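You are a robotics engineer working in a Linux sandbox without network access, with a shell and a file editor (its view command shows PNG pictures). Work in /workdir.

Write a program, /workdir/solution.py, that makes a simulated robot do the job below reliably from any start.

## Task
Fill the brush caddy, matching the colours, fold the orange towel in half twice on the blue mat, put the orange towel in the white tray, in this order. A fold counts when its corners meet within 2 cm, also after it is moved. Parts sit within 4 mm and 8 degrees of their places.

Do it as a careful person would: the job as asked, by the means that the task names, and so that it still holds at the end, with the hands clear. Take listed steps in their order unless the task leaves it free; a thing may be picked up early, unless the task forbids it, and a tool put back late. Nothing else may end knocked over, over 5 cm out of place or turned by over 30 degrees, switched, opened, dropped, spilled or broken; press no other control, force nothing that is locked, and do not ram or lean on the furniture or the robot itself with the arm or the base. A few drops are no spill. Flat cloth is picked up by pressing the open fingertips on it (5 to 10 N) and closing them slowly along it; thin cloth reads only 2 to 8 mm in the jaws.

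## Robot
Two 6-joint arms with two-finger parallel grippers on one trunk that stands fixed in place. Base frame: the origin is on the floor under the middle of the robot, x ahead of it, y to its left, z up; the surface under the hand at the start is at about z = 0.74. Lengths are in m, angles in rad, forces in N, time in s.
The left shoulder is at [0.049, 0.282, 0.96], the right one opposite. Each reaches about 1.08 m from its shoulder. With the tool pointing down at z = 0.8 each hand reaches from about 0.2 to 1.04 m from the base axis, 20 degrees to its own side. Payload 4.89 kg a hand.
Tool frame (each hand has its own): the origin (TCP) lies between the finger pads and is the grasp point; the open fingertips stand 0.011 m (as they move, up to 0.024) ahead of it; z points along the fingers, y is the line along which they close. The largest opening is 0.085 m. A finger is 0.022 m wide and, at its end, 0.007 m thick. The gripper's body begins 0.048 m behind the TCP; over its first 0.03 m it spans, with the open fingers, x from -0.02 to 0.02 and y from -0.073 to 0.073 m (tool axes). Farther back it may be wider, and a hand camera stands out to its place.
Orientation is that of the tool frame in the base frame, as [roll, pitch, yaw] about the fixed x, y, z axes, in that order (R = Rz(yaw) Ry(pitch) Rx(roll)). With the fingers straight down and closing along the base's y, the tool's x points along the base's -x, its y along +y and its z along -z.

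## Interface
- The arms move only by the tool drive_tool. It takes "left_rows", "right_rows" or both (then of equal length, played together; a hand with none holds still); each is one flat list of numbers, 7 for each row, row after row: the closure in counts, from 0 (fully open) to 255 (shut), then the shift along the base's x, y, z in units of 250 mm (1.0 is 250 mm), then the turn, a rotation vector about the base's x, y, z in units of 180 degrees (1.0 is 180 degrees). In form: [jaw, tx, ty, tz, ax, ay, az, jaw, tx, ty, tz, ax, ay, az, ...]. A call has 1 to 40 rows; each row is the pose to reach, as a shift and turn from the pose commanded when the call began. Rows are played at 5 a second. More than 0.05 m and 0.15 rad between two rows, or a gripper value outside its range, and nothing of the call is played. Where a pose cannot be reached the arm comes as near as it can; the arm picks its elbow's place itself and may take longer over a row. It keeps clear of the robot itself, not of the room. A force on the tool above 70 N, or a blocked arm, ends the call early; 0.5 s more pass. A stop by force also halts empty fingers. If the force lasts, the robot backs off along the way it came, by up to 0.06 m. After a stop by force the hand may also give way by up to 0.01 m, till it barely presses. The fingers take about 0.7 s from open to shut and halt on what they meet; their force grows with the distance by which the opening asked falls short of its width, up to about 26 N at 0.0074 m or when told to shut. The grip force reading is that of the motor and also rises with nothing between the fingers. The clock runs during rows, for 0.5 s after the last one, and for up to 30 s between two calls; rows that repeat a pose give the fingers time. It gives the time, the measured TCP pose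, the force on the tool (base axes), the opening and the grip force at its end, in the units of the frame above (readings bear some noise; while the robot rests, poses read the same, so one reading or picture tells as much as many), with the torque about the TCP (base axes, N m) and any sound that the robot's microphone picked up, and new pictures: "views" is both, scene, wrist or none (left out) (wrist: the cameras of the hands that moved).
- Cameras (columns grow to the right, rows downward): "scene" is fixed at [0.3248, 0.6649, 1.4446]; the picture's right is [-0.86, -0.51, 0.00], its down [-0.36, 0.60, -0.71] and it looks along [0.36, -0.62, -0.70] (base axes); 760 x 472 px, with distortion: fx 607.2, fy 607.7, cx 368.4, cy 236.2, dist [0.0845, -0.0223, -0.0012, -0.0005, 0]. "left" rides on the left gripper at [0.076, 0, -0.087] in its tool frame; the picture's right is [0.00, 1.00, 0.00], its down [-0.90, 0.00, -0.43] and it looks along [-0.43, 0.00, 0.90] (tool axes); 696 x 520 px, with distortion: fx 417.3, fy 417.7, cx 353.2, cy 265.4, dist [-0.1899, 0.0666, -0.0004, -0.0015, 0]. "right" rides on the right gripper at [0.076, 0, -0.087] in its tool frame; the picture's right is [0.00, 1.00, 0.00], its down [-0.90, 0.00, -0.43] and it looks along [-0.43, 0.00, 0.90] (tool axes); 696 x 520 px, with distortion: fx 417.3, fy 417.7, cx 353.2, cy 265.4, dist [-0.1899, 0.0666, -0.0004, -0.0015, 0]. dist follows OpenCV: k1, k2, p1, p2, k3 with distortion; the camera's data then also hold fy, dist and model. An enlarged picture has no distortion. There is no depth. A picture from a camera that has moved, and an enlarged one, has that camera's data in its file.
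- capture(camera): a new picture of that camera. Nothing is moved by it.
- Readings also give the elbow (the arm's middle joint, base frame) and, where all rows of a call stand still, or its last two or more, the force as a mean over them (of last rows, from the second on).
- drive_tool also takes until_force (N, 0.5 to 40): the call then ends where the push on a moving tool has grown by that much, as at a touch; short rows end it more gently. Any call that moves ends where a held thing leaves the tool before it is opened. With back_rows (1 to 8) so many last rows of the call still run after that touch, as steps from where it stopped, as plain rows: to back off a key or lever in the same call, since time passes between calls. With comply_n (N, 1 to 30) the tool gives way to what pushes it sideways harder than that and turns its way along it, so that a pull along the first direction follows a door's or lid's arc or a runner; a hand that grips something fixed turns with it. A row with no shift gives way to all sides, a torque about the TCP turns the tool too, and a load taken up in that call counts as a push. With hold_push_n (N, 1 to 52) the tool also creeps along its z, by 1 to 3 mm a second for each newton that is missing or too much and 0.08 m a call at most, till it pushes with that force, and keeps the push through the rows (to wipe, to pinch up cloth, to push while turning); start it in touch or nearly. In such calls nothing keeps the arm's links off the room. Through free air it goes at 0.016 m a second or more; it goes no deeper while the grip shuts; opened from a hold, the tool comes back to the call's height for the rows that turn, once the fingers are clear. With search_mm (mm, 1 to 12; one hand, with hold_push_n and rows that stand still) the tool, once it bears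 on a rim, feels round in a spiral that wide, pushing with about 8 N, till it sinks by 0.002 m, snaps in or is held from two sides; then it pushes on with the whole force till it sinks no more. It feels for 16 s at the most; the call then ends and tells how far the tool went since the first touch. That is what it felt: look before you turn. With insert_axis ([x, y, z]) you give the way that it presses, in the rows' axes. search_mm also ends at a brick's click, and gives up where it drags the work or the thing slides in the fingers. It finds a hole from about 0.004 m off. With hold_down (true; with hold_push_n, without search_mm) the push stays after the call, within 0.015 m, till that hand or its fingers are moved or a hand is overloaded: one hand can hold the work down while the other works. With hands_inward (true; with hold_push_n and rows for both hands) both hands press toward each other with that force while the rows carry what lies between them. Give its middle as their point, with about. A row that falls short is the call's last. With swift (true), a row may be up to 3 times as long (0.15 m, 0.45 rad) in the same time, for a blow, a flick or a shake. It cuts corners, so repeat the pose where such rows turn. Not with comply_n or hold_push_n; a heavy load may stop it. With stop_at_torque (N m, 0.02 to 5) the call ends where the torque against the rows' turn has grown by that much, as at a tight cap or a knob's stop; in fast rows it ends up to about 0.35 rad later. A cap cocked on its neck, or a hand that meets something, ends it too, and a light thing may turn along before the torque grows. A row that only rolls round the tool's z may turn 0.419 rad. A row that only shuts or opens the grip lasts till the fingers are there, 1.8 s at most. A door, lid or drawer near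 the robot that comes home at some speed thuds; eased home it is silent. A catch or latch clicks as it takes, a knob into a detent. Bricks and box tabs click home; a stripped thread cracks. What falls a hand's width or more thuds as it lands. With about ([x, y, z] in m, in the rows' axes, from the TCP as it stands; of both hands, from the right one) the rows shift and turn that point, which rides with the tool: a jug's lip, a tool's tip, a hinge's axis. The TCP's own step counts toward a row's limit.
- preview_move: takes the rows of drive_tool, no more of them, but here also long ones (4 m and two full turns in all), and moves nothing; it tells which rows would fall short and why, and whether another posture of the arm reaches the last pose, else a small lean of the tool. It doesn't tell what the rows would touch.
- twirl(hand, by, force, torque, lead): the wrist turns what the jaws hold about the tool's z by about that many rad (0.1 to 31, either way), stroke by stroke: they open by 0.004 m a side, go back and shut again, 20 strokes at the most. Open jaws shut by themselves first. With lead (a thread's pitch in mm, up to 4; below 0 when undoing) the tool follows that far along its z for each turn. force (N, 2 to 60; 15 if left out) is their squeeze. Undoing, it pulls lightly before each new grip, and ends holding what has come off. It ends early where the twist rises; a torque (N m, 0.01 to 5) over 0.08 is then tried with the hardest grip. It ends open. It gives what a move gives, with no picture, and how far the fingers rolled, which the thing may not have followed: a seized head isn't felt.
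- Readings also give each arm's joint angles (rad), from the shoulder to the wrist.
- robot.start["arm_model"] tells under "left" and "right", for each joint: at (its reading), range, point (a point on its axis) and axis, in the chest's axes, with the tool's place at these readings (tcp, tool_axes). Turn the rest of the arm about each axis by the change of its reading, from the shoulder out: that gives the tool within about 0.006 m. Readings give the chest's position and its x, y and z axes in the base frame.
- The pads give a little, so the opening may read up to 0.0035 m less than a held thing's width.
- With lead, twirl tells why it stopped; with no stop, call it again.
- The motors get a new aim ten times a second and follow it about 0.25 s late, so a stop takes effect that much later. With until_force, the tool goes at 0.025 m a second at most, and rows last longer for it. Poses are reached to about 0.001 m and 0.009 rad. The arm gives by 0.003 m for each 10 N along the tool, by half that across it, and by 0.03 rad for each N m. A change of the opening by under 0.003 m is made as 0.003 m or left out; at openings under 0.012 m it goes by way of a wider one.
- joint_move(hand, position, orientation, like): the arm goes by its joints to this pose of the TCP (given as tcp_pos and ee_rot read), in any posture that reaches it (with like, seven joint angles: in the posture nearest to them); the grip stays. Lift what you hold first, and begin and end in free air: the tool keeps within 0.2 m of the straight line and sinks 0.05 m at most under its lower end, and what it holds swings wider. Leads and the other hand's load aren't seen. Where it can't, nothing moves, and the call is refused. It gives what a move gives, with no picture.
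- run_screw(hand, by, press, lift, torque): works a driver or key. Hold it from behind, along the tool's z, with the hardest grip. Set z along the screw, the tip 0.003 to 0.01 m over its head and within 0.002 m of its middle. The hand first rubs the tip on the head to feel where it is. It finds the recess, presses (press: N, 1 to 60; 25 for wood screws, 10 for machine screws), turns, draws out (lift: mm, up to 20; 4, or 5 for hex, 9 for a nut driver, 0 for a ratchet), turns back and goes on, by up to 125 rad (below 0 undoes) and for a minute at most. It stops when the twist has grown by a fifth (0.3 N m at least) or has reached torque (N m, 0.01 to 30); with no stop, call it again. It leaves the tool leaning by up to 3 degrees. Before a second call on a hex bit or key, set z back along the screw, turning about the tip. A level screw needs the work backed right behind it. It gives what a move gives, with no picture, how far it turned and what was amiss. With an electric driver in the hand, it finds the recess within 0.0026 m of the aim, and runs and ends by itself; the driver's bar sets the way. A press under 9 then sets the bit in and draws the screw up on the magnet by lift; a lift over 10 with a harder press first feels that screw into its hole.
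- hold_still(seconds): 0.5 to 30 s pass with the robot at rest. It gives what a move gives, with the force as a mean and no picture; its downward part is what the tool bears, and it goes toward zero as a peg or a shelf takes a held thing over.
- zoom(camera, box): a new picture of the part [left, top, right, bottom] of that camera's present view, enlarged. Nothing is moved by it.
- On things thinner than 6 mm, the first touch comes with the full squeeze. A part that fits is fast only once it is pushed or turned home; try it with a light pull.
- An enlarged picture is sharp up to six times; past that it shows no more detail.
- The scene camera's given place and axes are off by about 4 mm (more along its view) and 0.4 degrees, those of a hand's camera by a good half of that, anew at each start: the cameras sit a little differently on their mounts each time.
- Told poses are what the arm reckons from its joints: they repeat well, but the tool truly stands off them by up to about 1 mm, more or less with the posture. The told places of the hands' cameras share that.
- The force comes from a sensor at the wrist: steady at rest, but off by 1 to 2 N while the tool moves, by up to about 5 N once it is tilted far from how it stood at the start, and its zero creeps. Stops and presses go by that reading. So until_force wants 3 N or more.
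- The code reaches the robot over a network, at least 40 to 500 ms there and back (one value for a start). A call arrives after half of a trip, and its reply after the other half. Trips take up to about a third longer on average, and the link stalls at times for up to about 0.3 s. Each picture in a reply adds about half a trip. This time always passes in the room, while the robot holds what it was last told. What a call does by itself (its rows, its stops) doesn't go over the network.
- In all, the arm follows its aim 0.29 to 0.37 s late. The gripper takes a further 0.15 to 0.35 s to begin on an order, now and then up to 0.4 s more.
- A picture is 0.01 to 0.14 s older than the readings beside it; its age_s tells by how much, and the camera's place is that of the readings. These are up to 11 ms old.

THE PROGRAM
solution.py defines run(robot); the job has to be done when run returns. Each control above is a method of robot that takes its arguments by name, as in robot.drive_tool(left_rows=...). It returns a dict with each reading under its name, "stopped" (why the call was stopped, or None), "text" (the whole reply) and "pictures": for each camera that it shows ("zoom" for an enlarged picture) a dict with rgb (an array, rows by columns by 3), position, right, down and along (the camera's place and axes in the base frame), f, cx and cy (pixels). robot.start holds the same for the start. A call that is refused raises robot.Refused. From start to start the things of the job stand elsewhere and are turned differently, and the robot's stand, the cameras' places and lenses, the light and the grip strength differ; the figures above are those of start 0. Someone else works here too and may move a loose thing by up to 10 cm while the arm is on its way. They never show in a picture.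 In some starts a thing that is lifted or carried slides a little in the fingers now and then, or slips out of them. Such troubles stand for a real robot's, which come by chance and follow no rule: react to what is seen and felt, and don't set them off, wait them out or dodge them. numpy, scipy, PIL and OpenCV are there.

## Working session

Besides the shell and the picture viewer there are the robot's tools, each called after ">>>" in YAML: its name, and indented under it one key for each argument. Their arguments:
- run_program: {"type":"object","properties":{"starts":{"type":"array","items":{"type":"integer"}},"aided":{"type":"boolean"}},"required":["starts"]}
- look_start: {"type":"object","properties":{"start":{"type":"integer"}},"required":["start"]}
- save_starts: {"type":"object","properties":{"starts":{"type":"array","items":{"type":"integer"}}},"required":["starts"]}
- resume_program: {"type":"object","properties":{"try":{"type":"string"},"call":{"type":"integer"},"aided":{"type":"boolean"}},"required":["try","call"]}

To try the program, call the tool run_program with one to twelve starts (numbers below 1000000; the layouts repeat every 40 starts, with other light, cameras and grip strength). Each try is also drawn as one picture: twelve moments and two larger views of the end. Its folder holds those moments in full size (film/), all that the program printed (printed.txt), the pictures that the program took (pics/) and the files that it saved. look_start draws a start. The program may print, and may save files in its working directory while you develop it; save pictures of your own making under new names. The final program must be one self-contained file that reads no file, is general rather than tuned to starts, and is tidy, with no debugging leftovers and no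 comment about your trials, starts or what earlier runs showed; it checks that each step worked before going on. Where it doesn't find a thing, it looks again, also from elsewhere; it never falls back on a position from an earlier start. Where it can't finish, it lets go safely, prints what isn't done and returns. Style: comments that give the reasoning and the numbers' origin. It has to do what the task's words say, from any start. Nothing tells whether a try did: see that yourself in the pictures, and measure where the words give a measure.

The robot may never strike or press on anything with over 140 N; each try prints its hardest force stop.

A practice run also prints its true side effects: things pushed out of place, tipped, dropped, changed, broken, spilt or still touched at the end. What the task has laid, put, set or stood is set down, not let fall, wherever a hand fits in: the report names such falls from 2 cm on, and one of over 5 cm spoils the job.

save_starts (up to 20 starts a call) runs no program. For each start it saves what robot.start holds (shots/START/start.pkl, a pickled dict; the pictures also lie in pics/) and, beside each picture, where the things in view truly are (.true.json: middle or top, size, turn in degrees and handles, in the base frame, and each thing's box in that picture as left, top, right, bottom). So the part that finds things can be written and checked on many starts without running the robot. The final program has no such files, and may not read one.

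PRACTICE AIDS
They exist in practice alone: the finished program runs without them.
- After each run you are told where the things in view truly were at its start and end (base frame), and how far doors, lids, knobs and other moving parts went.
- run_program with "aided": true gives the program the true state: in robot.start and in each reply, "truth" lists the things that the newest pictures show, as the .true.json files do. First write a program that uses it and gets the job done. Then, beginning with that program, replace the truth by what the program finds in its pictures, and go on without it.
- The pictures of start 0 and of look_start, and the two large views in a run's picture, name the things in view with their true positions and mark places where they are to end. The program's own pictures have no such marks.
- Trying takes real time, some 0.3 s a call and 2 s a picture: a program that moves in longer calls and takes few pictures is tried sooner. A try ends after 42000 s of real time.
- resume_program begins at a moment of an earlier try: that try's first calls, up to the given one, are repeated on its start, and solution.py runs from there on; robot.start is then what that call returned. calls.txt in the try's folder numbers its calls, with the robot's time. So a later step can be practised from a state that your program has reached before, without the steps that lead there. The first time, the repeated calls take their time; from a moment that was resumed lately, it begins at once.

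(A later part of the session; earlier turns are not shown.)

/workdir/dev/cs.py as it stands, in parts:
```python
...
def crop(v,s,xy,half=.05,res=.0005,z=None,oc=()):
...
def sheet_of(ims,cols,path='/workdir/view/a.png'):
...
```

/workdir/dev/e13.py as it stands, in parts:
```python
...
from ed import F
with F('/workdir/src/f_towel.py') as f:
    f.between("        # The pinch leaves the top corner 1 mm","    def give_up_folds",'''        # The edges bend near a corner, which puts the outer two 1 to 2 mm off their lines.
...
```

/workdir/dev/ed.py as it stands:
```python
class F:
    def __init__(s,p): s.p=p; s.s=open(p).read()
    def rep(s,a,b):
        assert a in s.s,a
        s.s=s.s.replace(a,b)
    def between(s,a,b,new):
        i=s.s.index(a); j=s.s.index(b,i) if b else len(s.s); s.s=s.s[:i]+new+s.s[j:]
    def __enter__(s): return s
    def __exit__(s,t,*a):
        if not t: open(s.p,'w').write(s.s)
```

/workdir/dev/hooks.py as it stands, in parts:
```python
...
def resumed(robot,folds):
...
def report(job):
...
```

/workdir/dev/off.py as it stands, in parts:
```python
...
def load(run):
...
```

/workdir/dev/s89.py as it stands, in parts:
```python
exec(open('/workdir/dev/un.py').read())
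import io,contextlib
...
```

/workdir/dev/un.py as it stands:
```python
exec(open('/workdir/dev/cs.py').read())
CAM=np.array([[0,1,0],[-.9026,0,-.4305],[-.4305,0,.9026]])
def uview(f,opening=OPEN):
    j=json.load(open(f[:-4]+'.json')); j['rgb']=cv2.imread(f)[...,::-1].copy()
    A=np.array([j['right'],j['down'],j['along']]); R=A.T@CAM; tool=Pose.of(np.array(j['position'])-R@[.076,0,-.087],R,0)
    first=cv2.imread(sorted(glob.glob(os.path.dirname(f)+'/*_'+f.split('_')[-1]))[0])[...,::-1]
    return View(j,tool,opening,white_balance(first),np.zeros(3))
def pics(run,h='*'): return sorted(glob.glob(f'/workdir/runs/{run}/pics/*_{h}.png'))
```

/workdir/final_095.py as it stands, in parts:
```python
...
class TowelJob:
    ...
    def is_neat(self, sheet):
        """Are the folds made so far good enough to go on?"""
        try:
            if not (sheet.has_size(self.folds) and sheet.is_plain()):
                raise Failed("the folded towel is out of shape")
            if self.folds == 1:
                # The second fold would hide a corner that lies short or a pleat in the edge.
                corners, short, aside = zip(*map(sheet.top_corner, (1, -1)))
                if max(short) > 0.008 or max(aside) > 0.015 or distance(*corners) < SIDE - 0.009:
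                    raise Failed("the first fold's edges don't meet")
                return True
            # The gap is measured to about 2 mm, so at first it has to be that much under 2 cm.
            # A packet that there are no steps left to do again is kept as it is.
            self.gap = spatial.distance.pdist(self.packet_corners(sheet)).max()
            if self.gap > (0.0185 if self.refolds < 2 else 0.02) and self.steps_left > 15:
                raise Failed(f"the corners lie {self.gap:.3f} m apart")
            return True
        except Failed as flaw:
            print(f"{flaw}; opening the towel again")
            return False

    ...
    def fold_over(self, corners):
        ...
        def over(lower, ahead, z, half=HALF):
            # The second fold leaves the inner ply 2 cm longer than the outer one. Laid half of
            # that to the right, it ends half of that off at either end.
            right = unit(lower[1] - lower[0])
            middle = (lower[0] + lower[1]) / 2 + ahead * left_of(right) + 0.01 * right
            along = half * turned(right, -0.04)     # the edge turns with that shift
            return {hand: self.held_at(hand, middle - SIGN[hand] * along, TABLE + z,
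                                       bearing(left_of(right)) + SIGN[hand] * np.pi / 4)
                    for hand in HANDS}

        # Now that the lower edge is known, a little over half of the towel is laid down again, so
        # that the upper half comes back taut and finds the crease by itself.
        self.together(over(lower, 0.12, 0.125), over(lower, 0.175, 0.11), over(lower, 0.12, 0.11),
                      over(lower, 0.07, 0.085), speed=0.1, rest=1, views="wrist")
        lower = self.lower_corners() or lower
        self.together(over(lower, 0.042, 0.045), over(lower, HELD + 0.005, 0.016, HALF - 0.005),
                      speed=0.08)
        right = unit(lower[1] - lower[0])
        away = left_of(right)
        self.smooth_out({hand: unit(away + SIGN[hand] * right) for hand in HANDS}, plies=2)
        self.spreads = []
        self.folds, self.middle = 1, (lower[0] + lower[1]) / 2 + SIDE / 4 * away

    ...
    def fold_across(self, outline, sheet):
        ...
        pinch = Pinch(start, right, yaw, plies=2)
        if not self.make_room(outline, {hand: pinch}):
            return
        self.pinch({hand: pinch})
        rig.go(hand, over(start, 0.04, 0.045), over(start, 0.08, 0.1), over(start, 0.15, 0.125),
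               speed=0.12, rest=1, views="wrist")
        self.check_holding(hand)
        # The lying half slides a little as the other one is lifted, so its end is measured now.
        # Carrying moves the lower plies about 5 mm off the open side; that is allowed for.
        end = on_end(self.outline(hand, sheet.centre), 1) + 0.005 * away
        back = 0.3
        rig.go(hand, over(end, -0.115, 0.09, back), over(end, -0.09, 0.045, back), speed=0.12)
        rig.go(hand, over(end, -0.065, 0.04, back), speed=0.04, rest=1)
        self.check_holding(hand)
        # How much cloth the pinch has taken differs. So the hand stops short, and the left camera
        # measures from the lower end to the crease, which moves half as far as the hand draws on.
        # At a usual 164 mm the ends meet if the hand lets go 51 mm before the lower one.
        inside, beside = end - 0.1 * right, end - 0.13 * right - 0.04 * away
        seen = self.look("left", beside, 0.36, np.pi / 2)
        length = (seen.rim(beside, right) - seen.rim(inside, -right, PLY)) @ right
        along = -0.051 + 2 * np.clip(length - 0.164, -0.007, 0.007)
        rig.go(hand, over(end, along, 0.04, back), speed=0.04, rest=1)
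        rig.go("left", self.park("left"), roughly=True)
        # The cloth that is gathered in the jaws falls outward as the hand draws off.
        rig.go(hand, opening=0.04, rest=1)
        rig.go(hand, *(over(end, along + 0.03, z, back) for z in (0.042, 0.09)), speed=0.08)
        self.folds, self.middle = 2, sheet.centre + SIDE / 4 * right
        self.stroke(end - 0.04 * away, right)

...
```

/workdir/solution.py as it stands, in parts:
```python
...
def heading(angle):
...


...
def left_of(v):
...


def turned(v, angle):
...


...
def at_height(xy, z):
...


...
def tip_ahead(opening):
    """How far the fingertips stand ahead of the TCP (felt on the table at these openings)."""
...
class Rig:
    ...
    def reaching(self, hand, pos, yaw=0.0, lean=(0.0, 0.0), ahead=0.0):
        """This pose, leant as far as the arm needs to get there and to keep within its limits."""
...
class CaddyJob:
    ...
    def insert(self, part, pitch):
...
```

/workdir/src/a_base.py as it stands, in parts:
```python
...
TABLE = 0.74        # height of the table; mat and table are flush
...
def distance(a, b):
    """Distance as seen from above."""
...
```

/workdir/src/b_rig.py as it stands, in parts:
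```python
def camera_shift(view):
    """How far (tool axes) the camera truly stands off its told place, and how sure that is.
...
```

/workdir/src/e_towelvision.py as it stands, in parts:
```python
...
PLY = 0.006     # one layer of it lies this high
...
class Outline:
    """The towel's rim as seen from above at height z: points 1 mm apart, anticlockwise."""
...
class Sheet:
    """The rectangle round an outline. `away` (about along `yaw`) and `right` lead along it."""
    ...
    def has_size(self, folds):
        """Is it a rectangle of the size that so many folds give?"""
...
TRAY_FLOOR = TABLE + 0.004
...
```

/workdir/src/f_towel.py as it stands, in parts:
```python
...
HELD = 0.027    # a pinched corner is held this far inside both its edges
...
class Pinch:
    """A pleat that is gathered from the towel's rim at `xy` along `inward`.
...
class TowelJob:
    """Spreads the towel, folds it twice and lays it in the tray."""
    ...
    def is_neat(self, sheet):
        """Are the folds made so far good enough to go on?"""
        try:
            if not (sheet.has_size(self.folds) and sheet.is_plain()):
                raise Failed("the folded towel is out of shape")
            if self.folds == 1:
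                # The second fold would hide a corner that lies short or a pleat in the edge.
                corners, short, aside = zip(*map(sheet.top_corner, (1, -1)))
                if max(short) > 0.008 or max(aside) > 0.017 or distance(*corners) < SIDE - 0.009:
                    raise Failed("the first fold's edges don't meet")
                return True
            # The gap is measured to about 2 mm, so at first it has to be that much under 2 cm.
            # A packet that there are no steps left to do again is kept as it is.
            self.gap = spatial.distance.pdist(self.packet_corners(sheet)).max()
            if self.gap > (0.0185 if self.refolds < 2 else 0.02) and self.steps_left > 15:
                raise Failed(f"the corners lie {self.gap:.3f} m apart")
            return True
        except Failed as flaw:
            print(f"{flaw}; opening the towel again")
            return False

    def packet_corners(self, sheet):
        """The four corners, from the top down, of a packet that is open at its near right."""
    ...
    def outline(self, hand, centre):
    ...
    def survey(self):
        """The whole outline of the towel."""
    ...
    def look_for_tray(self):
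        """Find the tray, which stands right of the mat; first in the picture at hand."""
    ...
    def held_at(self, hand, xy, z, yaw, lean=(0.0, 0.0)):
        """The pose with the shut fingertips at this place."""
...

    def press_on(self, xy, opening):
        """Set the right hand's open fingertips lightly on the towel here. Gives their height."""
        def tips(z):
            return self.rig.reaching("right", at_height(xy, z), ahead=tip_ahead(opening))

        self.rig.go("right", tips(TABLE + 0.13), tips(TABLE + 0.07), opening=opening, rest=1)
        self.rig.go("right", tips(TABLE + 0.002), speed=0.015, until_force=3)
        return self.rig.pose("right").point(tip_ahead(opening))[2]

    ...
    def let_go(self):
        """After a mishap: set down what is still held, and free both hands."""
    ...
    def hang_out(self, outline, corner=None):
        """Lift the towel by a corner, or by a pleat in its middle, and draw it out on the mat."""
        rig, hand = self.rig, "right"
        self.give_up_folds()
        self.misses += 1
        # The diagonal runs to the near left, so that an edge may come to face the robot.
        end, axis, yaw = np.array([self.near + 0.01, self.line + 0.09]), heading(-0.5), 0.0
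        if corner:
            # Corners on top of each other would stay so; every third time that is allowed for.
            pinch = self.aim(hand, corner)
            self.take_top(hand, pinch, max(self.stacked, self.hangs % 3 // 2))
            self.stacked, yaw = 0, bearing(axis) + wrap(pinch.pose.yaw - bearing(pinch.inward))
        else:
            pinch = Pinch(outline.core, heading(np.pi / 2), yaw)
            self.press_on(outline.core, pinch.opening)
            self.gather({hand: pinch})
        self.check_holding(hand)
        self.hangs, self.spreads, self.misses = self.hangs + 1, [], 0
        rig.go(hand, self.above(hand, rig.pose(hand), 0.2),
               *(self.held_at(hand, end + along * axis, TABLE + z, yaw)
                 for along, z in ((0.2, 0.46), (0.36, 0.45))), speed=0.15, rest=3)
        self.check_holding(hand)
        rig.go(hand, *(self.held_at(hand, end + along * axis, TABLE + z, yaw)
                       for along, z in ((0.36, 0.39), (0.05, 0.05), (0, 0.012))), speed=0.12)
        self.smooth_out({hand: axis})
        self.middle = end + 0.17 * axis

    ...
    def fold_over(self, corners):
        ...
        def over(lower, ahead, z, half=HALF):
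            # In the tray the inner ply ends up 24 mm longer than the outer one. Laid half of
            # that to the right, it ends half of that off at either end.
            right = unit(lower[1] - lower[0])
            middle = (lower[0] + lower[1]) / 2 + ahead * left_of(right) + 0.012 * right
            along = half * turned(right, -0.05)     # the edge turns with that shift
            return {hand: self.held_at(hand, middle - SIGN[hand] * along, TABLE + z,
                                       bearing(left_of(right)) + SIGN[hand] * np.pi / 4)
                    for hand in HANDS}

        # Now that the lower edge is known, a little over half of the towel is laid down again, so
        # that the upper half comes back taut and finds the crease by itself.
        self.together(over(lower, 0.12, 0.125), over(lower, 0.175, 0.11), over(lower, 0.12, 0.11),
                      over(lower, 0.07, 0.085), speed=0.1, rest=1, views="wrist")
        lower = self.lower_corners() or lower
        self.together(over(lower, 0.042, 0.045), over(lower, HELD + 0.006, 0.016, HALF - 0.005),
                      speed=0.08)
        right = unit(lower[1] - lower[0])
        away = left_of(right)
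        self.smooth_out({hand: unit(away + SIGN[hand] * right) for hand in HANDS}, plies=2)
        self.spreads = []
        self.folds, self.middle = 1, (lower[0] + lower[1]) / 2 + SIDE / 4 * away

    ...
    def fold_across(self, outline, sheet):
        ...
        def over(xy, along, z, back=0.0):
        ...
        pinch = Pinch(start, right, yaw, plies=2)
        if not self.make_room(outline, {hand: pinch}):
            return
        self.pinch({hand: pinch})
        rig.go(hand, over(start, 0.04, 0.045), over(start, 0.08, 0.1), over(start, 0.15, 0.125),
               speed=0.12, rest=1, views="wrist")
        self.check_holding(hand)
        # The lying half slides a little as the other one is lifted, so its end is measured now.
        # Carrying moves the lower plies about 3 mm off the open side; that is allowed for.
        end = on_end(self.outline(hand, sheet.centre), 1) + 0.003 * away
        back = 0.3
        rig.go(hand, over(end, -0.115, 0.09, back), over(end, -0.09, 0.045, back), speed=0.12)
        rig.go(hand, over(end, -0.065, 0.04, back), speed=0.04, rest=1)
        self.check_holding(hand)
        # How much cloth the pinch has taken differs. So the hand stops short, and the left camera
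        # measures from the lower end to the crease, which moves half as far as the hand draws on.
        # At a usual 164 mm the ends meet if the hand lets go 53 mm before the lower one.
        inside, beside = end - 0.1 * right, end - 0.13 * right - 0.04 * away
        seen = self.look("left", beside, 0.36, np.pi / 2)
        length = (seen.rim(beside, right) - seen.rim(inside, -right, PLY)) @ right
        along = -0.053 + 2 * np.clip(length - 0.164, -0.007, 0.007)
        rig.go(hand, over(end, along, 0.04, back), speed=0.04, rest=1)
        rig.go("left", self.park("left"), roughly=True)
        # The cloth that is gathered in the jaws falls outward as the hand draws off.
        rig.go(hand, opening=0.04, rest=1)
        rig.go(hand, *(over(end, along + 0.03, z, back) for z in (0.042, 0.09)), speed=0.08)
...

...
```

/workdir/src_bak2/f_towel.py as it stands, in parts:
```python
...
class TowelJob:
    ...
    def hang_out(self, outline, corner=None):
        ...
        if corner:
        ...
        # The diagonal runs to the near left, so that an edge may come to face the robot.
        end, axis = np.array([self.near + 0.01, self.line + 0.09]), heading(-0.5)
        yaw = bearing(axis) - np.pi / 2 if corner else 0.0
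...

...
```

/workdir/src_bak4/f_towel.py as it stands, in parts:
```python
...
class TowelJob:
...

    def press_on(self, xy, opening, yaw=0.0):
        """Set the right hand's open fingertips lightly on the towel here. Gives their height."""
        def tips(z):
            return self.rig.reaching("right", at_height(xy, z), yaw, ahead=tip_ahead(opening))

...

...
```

```bash
cd /workdir && cat > dev/s90.py <<'E'
# estimated corners of every packet (mat and tray) of unaided runs, in the sheet's frame (right, away)
exec(open('/workdir/dev/un.py').read())
np.set_printoptions(precision=0); ims=[]; ALL={}
for d in sorted(sum((glob.glob(f'/workdir/runs/{a}*') for a in sys.argv[2:]),[])):
    run=os.path.basename(d); P=pics(run,'right')
    sh,_=max((camera_shift(uview(f)) for f in P[:2]),key=lambda a:a[1])
    def V(f):
        v=uview(f); v.origin=v.origin+v.tool.rot@sh; return v
    Z=[]
    for f in P:
        j=json.load(open(f[:-4]+'.json')); R=np.array([j['right'],j['down'],j['along']]).T@CAM; Z.append((np.array(j['position'])-R@[.076,0,-.087])[2])
    for i in range(3,len(P)):
        if abs(Z[i]-.81)>.003: continue
        v,w=V(P[i-1]),V(P[i]); carried=w.tool.yaw<0
        try:
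            o=Outline(v,v.origin[:2],(TRAY_FLOOR if carried else TABLE)+4*PLY-.001); s=Sheet(o,-np.pi/2*carried)
            if not s.has_size(2): continue
            class R: 
                look=lambda *a:w; reaching=lambda *a:None
            J=TowelJob.__new__(TowelJob); J.rig=R(); J.carried=carried; J.rise=lambda *a:None
            e=np.array(J.packet_corners(s))
        except Failed: continue
        g=1e3*spatial.distance.pdist(e).max(); r=((e[1:]-e[0])@(1e3*np.array([s.right,s.away]).T)).ravel()
        ALL.setdefault((run[:3],bool(carried)),[]).append([*r,g])
        if run[:3]==sys.argv[1]:
            print(run[-3:],'T' if carried else 'm','%.0f'%g,' '.join('%d'%x for x in r.round()),end=' | ')
            if g>18.5:
                im,px=crop(v,s,e[0],.04,.0004); [cv2.circle(im,px(q),3,(0,255,0),1) for q in e]; cv2.putText(im,run[-3:]+(' T' if carried else ' m')+' %.0f'%g,(2,14),0,.5,(255,255,255)); ims.append(np.vstack([im,crop(w,s,e[0],.04,.0004)[0]]))
print(); np.set_printoptions(precision=1)
for k,a in ALL.items(): print(k,len(a),np.mean(a,0),np.std(a,0))
sheet_of(ims,6)
E
python3 dev/s90.py 096 092 093 095 096
```

```text
426 m 13 13 1 11 -6 9 -4 | 426 T 17 16 1 15 -7 7 -5 | 427 m 17 17 2 14 -1 12 1 | 427 T 18 17 2 18 2 10 4 | 428 m 18 18 1 15 -3 13 -1 | 428 T 17 17 1 15 1 8 3 | 429 m 24 23 6 18 -3 16 -1 | 429 m 21 20 7 15 1 12 2 | 429 m 26 26 5 20 -4 17 -3 | 429 m 12 10 6 8 4 4 6 | 429 T 15 9 9 11 6 -4 8 | 431 m 24 23 8 19 -1 17 1 | 431 m 13 12 5 13 1 10 3 | 431 T 22 8 2 14 16 -2 18 | 431 m 11 10 4 9 0 5 2 | 431 T 14 10 5 10 1 -3 3 | 432 m 14 13 3 7 -3 4 -1 | 432 T 13 11 5 12 0 0 2 | 435 m 14 9 7 2 -2 -3 0 | 435 T 21 7 7 4 -1 -12 1 | 435 m 12 3 4 2 3 -9 5 | 435 T 20 5 3 9 1 -11 3 | 435 m 11 7 4 3 -1 -4 1 | 435 T 21 3 2 4 -1 -17 1 | 435 m 12 12 2 11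 -5 8 -4 | 435 T 16 14 3 16 -2 6 0 | 438 m 14 3 1 0 -1 -10 1 | 438 T 22 3 2 7 0 -15 2 | 438 m 13 12 3 13 -3 10 -1 | 438 T 15 14 5 13 4 3 6 | 439 m 13 12 3 10 -2 2 -4 | 439 T 12 12 3 12 -2 0 0 | 448 m 17 16 6 15 1 11 2 | 448 T 18 17 6 18 3 10 5 | 453 m 18 16 7 14 0 12 2 | 453 T 21 15 12 19 8 10 10 | 453 m 9 6 3 6 0 -3 2 | 453 T 15 9 2 11 0 -5 2 | 454 m 19 17 5 19 1 17 3 | 454 T 21 17 4 19 9 13 11 | 454 m 12 10 3 11 4 2 -1 | 454 T 17 7 5 12 7 -5 9 | 
('092', False) 15 [15.   2.7 10.7 -3.8  7.  -3.1 15.5] [2.3 1.9 3.7 1.9 4.1 2.8 2.6]
('092', True) 14 [14.3  3.5 13.2 -2.7  3.5 -1.1 16.1] [1.9 3.1 2.7 5.  4.2 4.9 1.7]
('093', False) 12 [15.1  2.2  9.2 -5.9  6.3 -4.5 15.7] [2.6 1.2 4.  2.1 4.2 2.  2.3]
('093', True) 11 [15.2  2.5 12.3 -5.4  3.4 -3.7 17. ] [1.7 1.3 2.9 3.2 4.2 3.3 1.2]
('095', False) 13 [15.7  2.5 10.1 -5.9  6.4 -5.4 16.5] [3.1 1.6 3.1 3.2 4.4 2.7 2.9]
('095', True) 12 [13.7  2.9 11.1 -4.8  0.8 -2.8 16.7] [2.3 2.6 2.8 3.9 4.9 3.9 1.6]
('096', False) 23 [13.4  4.2 11.  -0.8  6.6  0.5 15.4] [5.9 2.1 5.6 2.5 8.  2.5 4.7]
('096', True) 19 [11.1  4.2 12.6  2.4 -0.3  4.4 17.6] [4.7 2.7 4.4 5.  8.7 5.  3. ]
```

View /workdir/view/a.png

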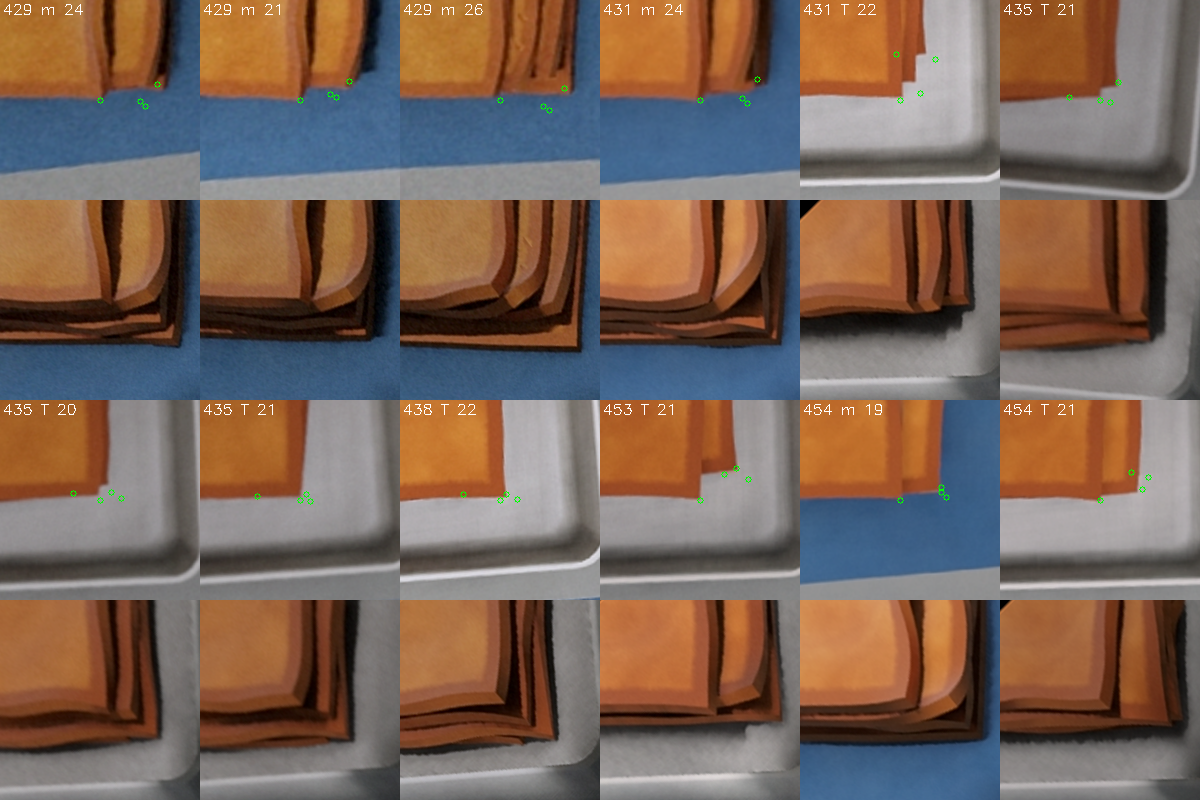

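```bash
cd /workdir && cat > dev/s91.py <<'E'
exec(open('/workdir/dev/un.py').read())
run=sys.argv[1]; a,b=map(int,sys.argv[2:4]); ims=[]
for f in pics(run,'right'):
    n=int(os.path.basename(f)[:3]); j=json.load(open(f[:-4]+'.json'))
    if a<=n<=b and j['position'][2]>1.02:
        v=uview(f); im,G=top(v,[.55,-.26],.3,.003); im=im[::-1,::-1][25:175].copy(); cv2.putText(im,str(n),(2,12),0,.45,(255,255,255)); ims.append(im)
print(len(ims)); sheet_of(ims[:40],8)
E
python3 dev/s91.py 096_start454 195 600
```

```text
35
```

View /workdir/view/a.png

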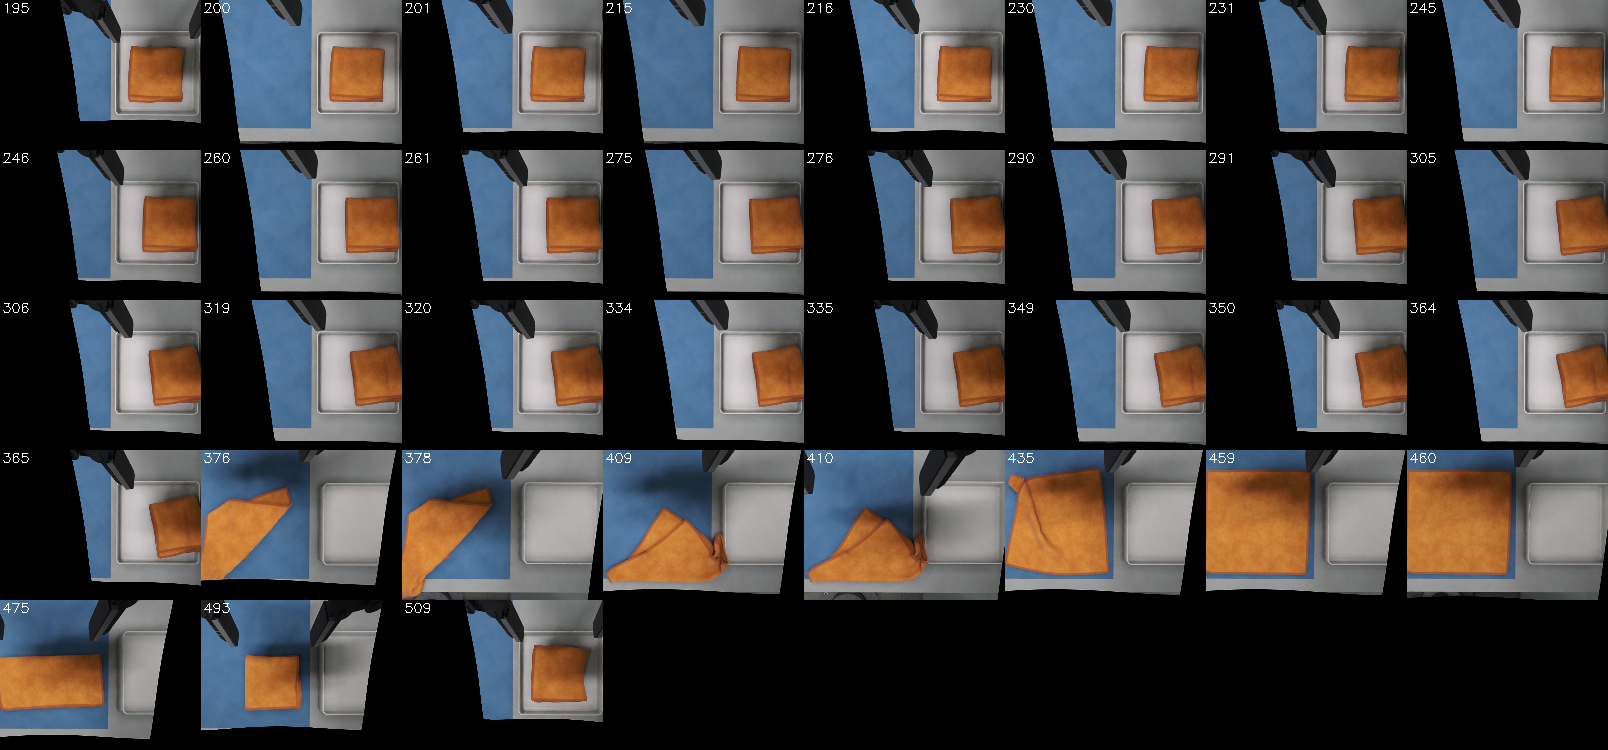

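```bash
cd /workdir && cat > dev/e14.py <<'E'
import sys; sys.path.insert(0,'/workdir/dev')
from ed import F
with F('/workdir/src/f_towel.py') as f:
    f.rep("max(aside) > 0.017","max(aside) > 0.015")
    f.rep('''            # In the tray the inner ply ends up 24 mm longer than the outer one. Laid half of
''','''            # The second fold leaves the inner ply 2 cm longer than the outer one. Laid half of
''')
    f.rep("ahead * left_of(right) + 0.012 * right","ahead * left_of(right) + 0.01 * right")
    f.rep("turned(right, -0.05)","turned(right, -0.04)")
    f.rep("over(lower, HELD + 0.006, 0.016","over(lower, HELD + 0.005, 0.016")
    f.rep("lower plies about 3 mm off","lower plies about 5 mm off")
    f.rep("sheet.centre), 1) + 0.003 * away","sheet.centre), 1) + 0.005 * away")
    f.rep("lets go 53 mm before","lets go 51 mm before")
    f.rep("along = -0.053 +","along = -0.051 +")
    f.rep("def press_on(self, xy, opening):","def press_on(self, xy, opening, yaw=0.0):")
    f.rep('self.rig.reaching("right", at_height(xy, z), ahead=tip_ahead(opening))','self.rig.reaching("right", at_height(xy, z), yaw, ahead=tip_ahead(opening))')
    f.rep('''            pinch = Pinch(outline.core, heading(np.pi / 2), yaw)
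            self.press_on(outline.core, pinch.opening)
''','''            # Where the hand has to lean, the jaws close across that lean, so that both bear.
            lean = self.held_at(hand, outline.core, TABLE, 0.0).lean
            yaw = -np.pi / 2 * (abs(lean[1]) > abs(lean[0]))
            pinch = Pinch(outline.core, left_of(heading(yaw)), yaw)
            self.press_on(outline.core, pinch.opening, yaw)
''')
    f.rep("end, axis, yaw = np.array([self.near + 0.01, self.line + 0.09]), heading(-0.5), 0.0","end, axis = np.array([self.near + 0.01, self.line + 0.09]), heading(-0.5)")
E
python3 dev/e14.py && cat src/*.py > /tmp/new.py && diff final_095.py /tmp/new.py; cat > dev/tail6.py <<'E'
def run(robot):
    job=resumed(robot,0); job.look_for_tray(); job.stacked=3
    print('towel',job.middle,'tray',job.tray.xy)
    for k in range(3):
        o=job.survey()
        try: job.hang_out(o); print('lifted at try',k+1); break
        except Failed as e: print(e); job.let_go()
    report(job); print([round(m[2]['right_grip_width'],4) for m in MOVES if 'gather' in m[0]])
E
cat src/*.py dev/hooks.py dev/tail6.py > solution.py; sed -n 150,176p runs/096_start454/calls.txt | tr '\n' ';'; echo; tail -16 runs/095_start414/calls.txt | tr '\n' ';'
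```

```text
1519c1519,1522
<         top, _, second = sheet.top_corner(1)
---
>         top, _, beyond = sheet.top_corner(1)
>         # The second ply stands out to the right. If its corner is set back, so is the outline's.
>         tip = max(sheet.outline.xy, key=lambda xy: xy @ (sheet.right - sheet.away))
>         second = top + beyond * sheet.right + max((tip - top) @ sheet.away, 0) * sheet.away
1529,1530c1532,1533
<         # carrying adds 7 mm at the lower one. Nor can it lie beyond where the near side ends.
<         lowest = min(third - (max(0.013 - second, 0.002) + 0.007 * self.carried) * sheet.right,
---
>         # by 10 mm more after carrying. Nor can it lie beyond where the near side ends.
>         lowest = min(third - max(0.013 + 0.01 * self.carried - beyond, 0.002) * sheet.right,
1532c1535,1537
<         return [top, top + second * sheet.right, third, lowest]
---
>         # The edges bend near a corner, which puts the outer two 1 to 2 mm off their lines.
>         return [top - 0.001 * (sheet.right + sheet.away), second, third,
>                 lowest + 0.002 * sheet.away]
1734c1739
<     def press_on(self, xy, opening):
---
>     def press_on(self, xy, opening, yaw=0.0):
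1737c1742
<             return self.rig.reaching("right", at_height(xy, z), ahead=tip_ahead(opening))
---
>             return self.rig.reaching("right", at_height(xy, z), yaw, ahead=tip_ahead(opening))
1875c1880
<         end, axis, yaw = np.array([self.near + 0.01, self.line + 0.09]), heading(-0.5), 0.0
---
>         end, axis = np.array([self.near + 0.01, self.line + 0.09]), heading(-0.5)
1882,1883c1887,1891
<             pinch = Pinch(outline.core, heading(np.pi / 2), yaw)
<             self.press_on(outline.core, pinch.opening)
---
>             # Where the hand has to lean, the jaws close across that lean, so that both bear.
>             lean = self.held_at(hand, outline.core, TABLE, 0.0).lean
>             yaw = -np.pi / 2 * (abs(lean[1]) > abs(lean[0]))
>             pinch = Pinch(outline.core, left_of(heading(yaw)), yaw)
>             self.press_on(outline.core, pinch.opening, yaw)
150 352.9 s drive_tool;151 353.9 s drive_tool;152 357.1 s drive_tool;153 361.4 s drive_tool;154 367.0 s drive_tool;155 368.6 s drive_tool;156 370.1 s drive_tool;157 371.3 s drive_tool;158 372.3 s drive_tool;159 376.5 s drive_tool;160 380.0 s drive_tool;161 381.4 s drive_tool;162 382.4 s drive_tool;163 384.9 s drive_tool;164 386.5 s drive_tool;165 389.6 s drive_tool;166 394.0 s drive_tool;167 395.4 s drive_tool;168 398.1 s drive_tool;169 399.1 s drive_tool;170 400.1 s drive_tool;171 401.1 s drive_tool;172 402.1 s drive_tool;173 403.8 s drive_tool;174 405.2 s drive_tool;175 407.0 s drive_tool;176 408.1 s drive_tool;
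148 325.6 s drive_tool;149 329.2 s drive_tool;150 331.1 s drive_tool;151 332.4 s drive_tool;152 335.5 s drive_tool;153 336.4 s drive_tool;154 339.4 s drive_tool;155 343.3 s drive_tool;156 348.8 s drive_tool;157 350.3 s drive_tool;158 351.6 s drive_tool;159 352.7 s drive_tool;160 353.6 s drive_tool;161 357.6 s drive_tool;162 360.1 s drive_tool;163 361.3 s drive_tool;
```

```bash
cd /workdir && ls && ls src dev | head -150 && wc -l src/*.py solution.py && cat dev/tail6.py && ls runs | tail -15
```

```text
__pycache__
dev
final_089.py
final_091.py
final_093.py
final_095.py
pics
runs
shots
solution.py
src
src_bak1
src_bak10
src_bak2
src_bak3
src_bak4
src_bak5
src_bak6
src_bak7
src_bak8
src_bak9
start0
view
dev:
black
c1.py
cases
close.pkl
cs.py
e1.py
e10.py
e11.py
e12.py
e13.py
e14.py
e2.py
e3.py
e4.py
e5.py
e6.py
e7.py
e8.py
e9.py
ed.py
ends.py
fold2.pkl
geo.py
hooks.py
lib0.py
loc
mont.py
off.py
pk
s1.py
s10.py
s11.py
s12.py
s13.py
s14.py
s15.py
s16.py
s17.py
s18.py
s19.py
s2.py
s20.py
s21.py
s22.py
s23.py
s24.py
s25.py
s26.py
s27.py
s28.py
s29.py
s3.py
s30.py
s31.py
s32.py
s33.py
s34.py
s35.py
s36.py
s37.py
s38.py
s39.py
s4.py
s40.py
s41.py
s42.py
s43.py
s44.py
s45.py
s46.py
s47.py
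s48.py
s49.py
s5.py
s50.py
s51.py
s52.py
s53.py
s54.py
s55.py
s56.py
s57.py
s58.py
s59.py
s6.py
s60.py
s61.py
s62.py
s63.py
s64.py
s65.py
s66.py
s67.py
s68.py
s69.py
s7.py
s70.py
s71.py
s72.py
s73.py
s74.py
s75.py
s76.py
s77.py
s78.py
s79.py
s8.py
s80.py
s81.py
s82.py
s83.py
s84.py
s85.py
s86.py
s87.py
s88.py
s89.py
s9.py
s90.py
s91.py
t1.py
t2.py
t3.py
t4.py
t5.py
t6.py
t7.py
t8.py
t9.py
tail1.py
tail2.py
tail3.py
tail4.py
tail5.py
tail6.py
tick
un.py
x1.py
x10.py
x11.py
x12.py
x13.py
x14.py
x15.py
x16.py
x17.py
x2.py
x3.py
x4.py
   250 src/a_base.py
   221 src/b_rig.py
   269 src/c_caddyvision.py
   401 src/d_caddy.py
   226 src/e_towelvision.py
   743 src/f_towel.py
    29 src/g_run.py
  2224 solution.py
  4363 total
def run(robot):
    job=resumed(robot,0); job.look_for_tray(); job.stacked=3
    print('towel',job.middle,'tray',job.tray.xy)
    for k in range(3):
        o=job.survey()
        try: job.hang_out(o); print('lifted at try',k+1); break
        except Failed as e: print(e); job.let_go()
    report(job); print([round(m[2]['right_grip_width'],4) for m in MOVES if 'gather' in m[0]])
095_start422
095_start424
095_start425
096_start426
096_start427
096_start428
096_start429
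096_start431
096_start432
096_start435
096_start438
096_start439
096_start448
096_start453
096_start454
```

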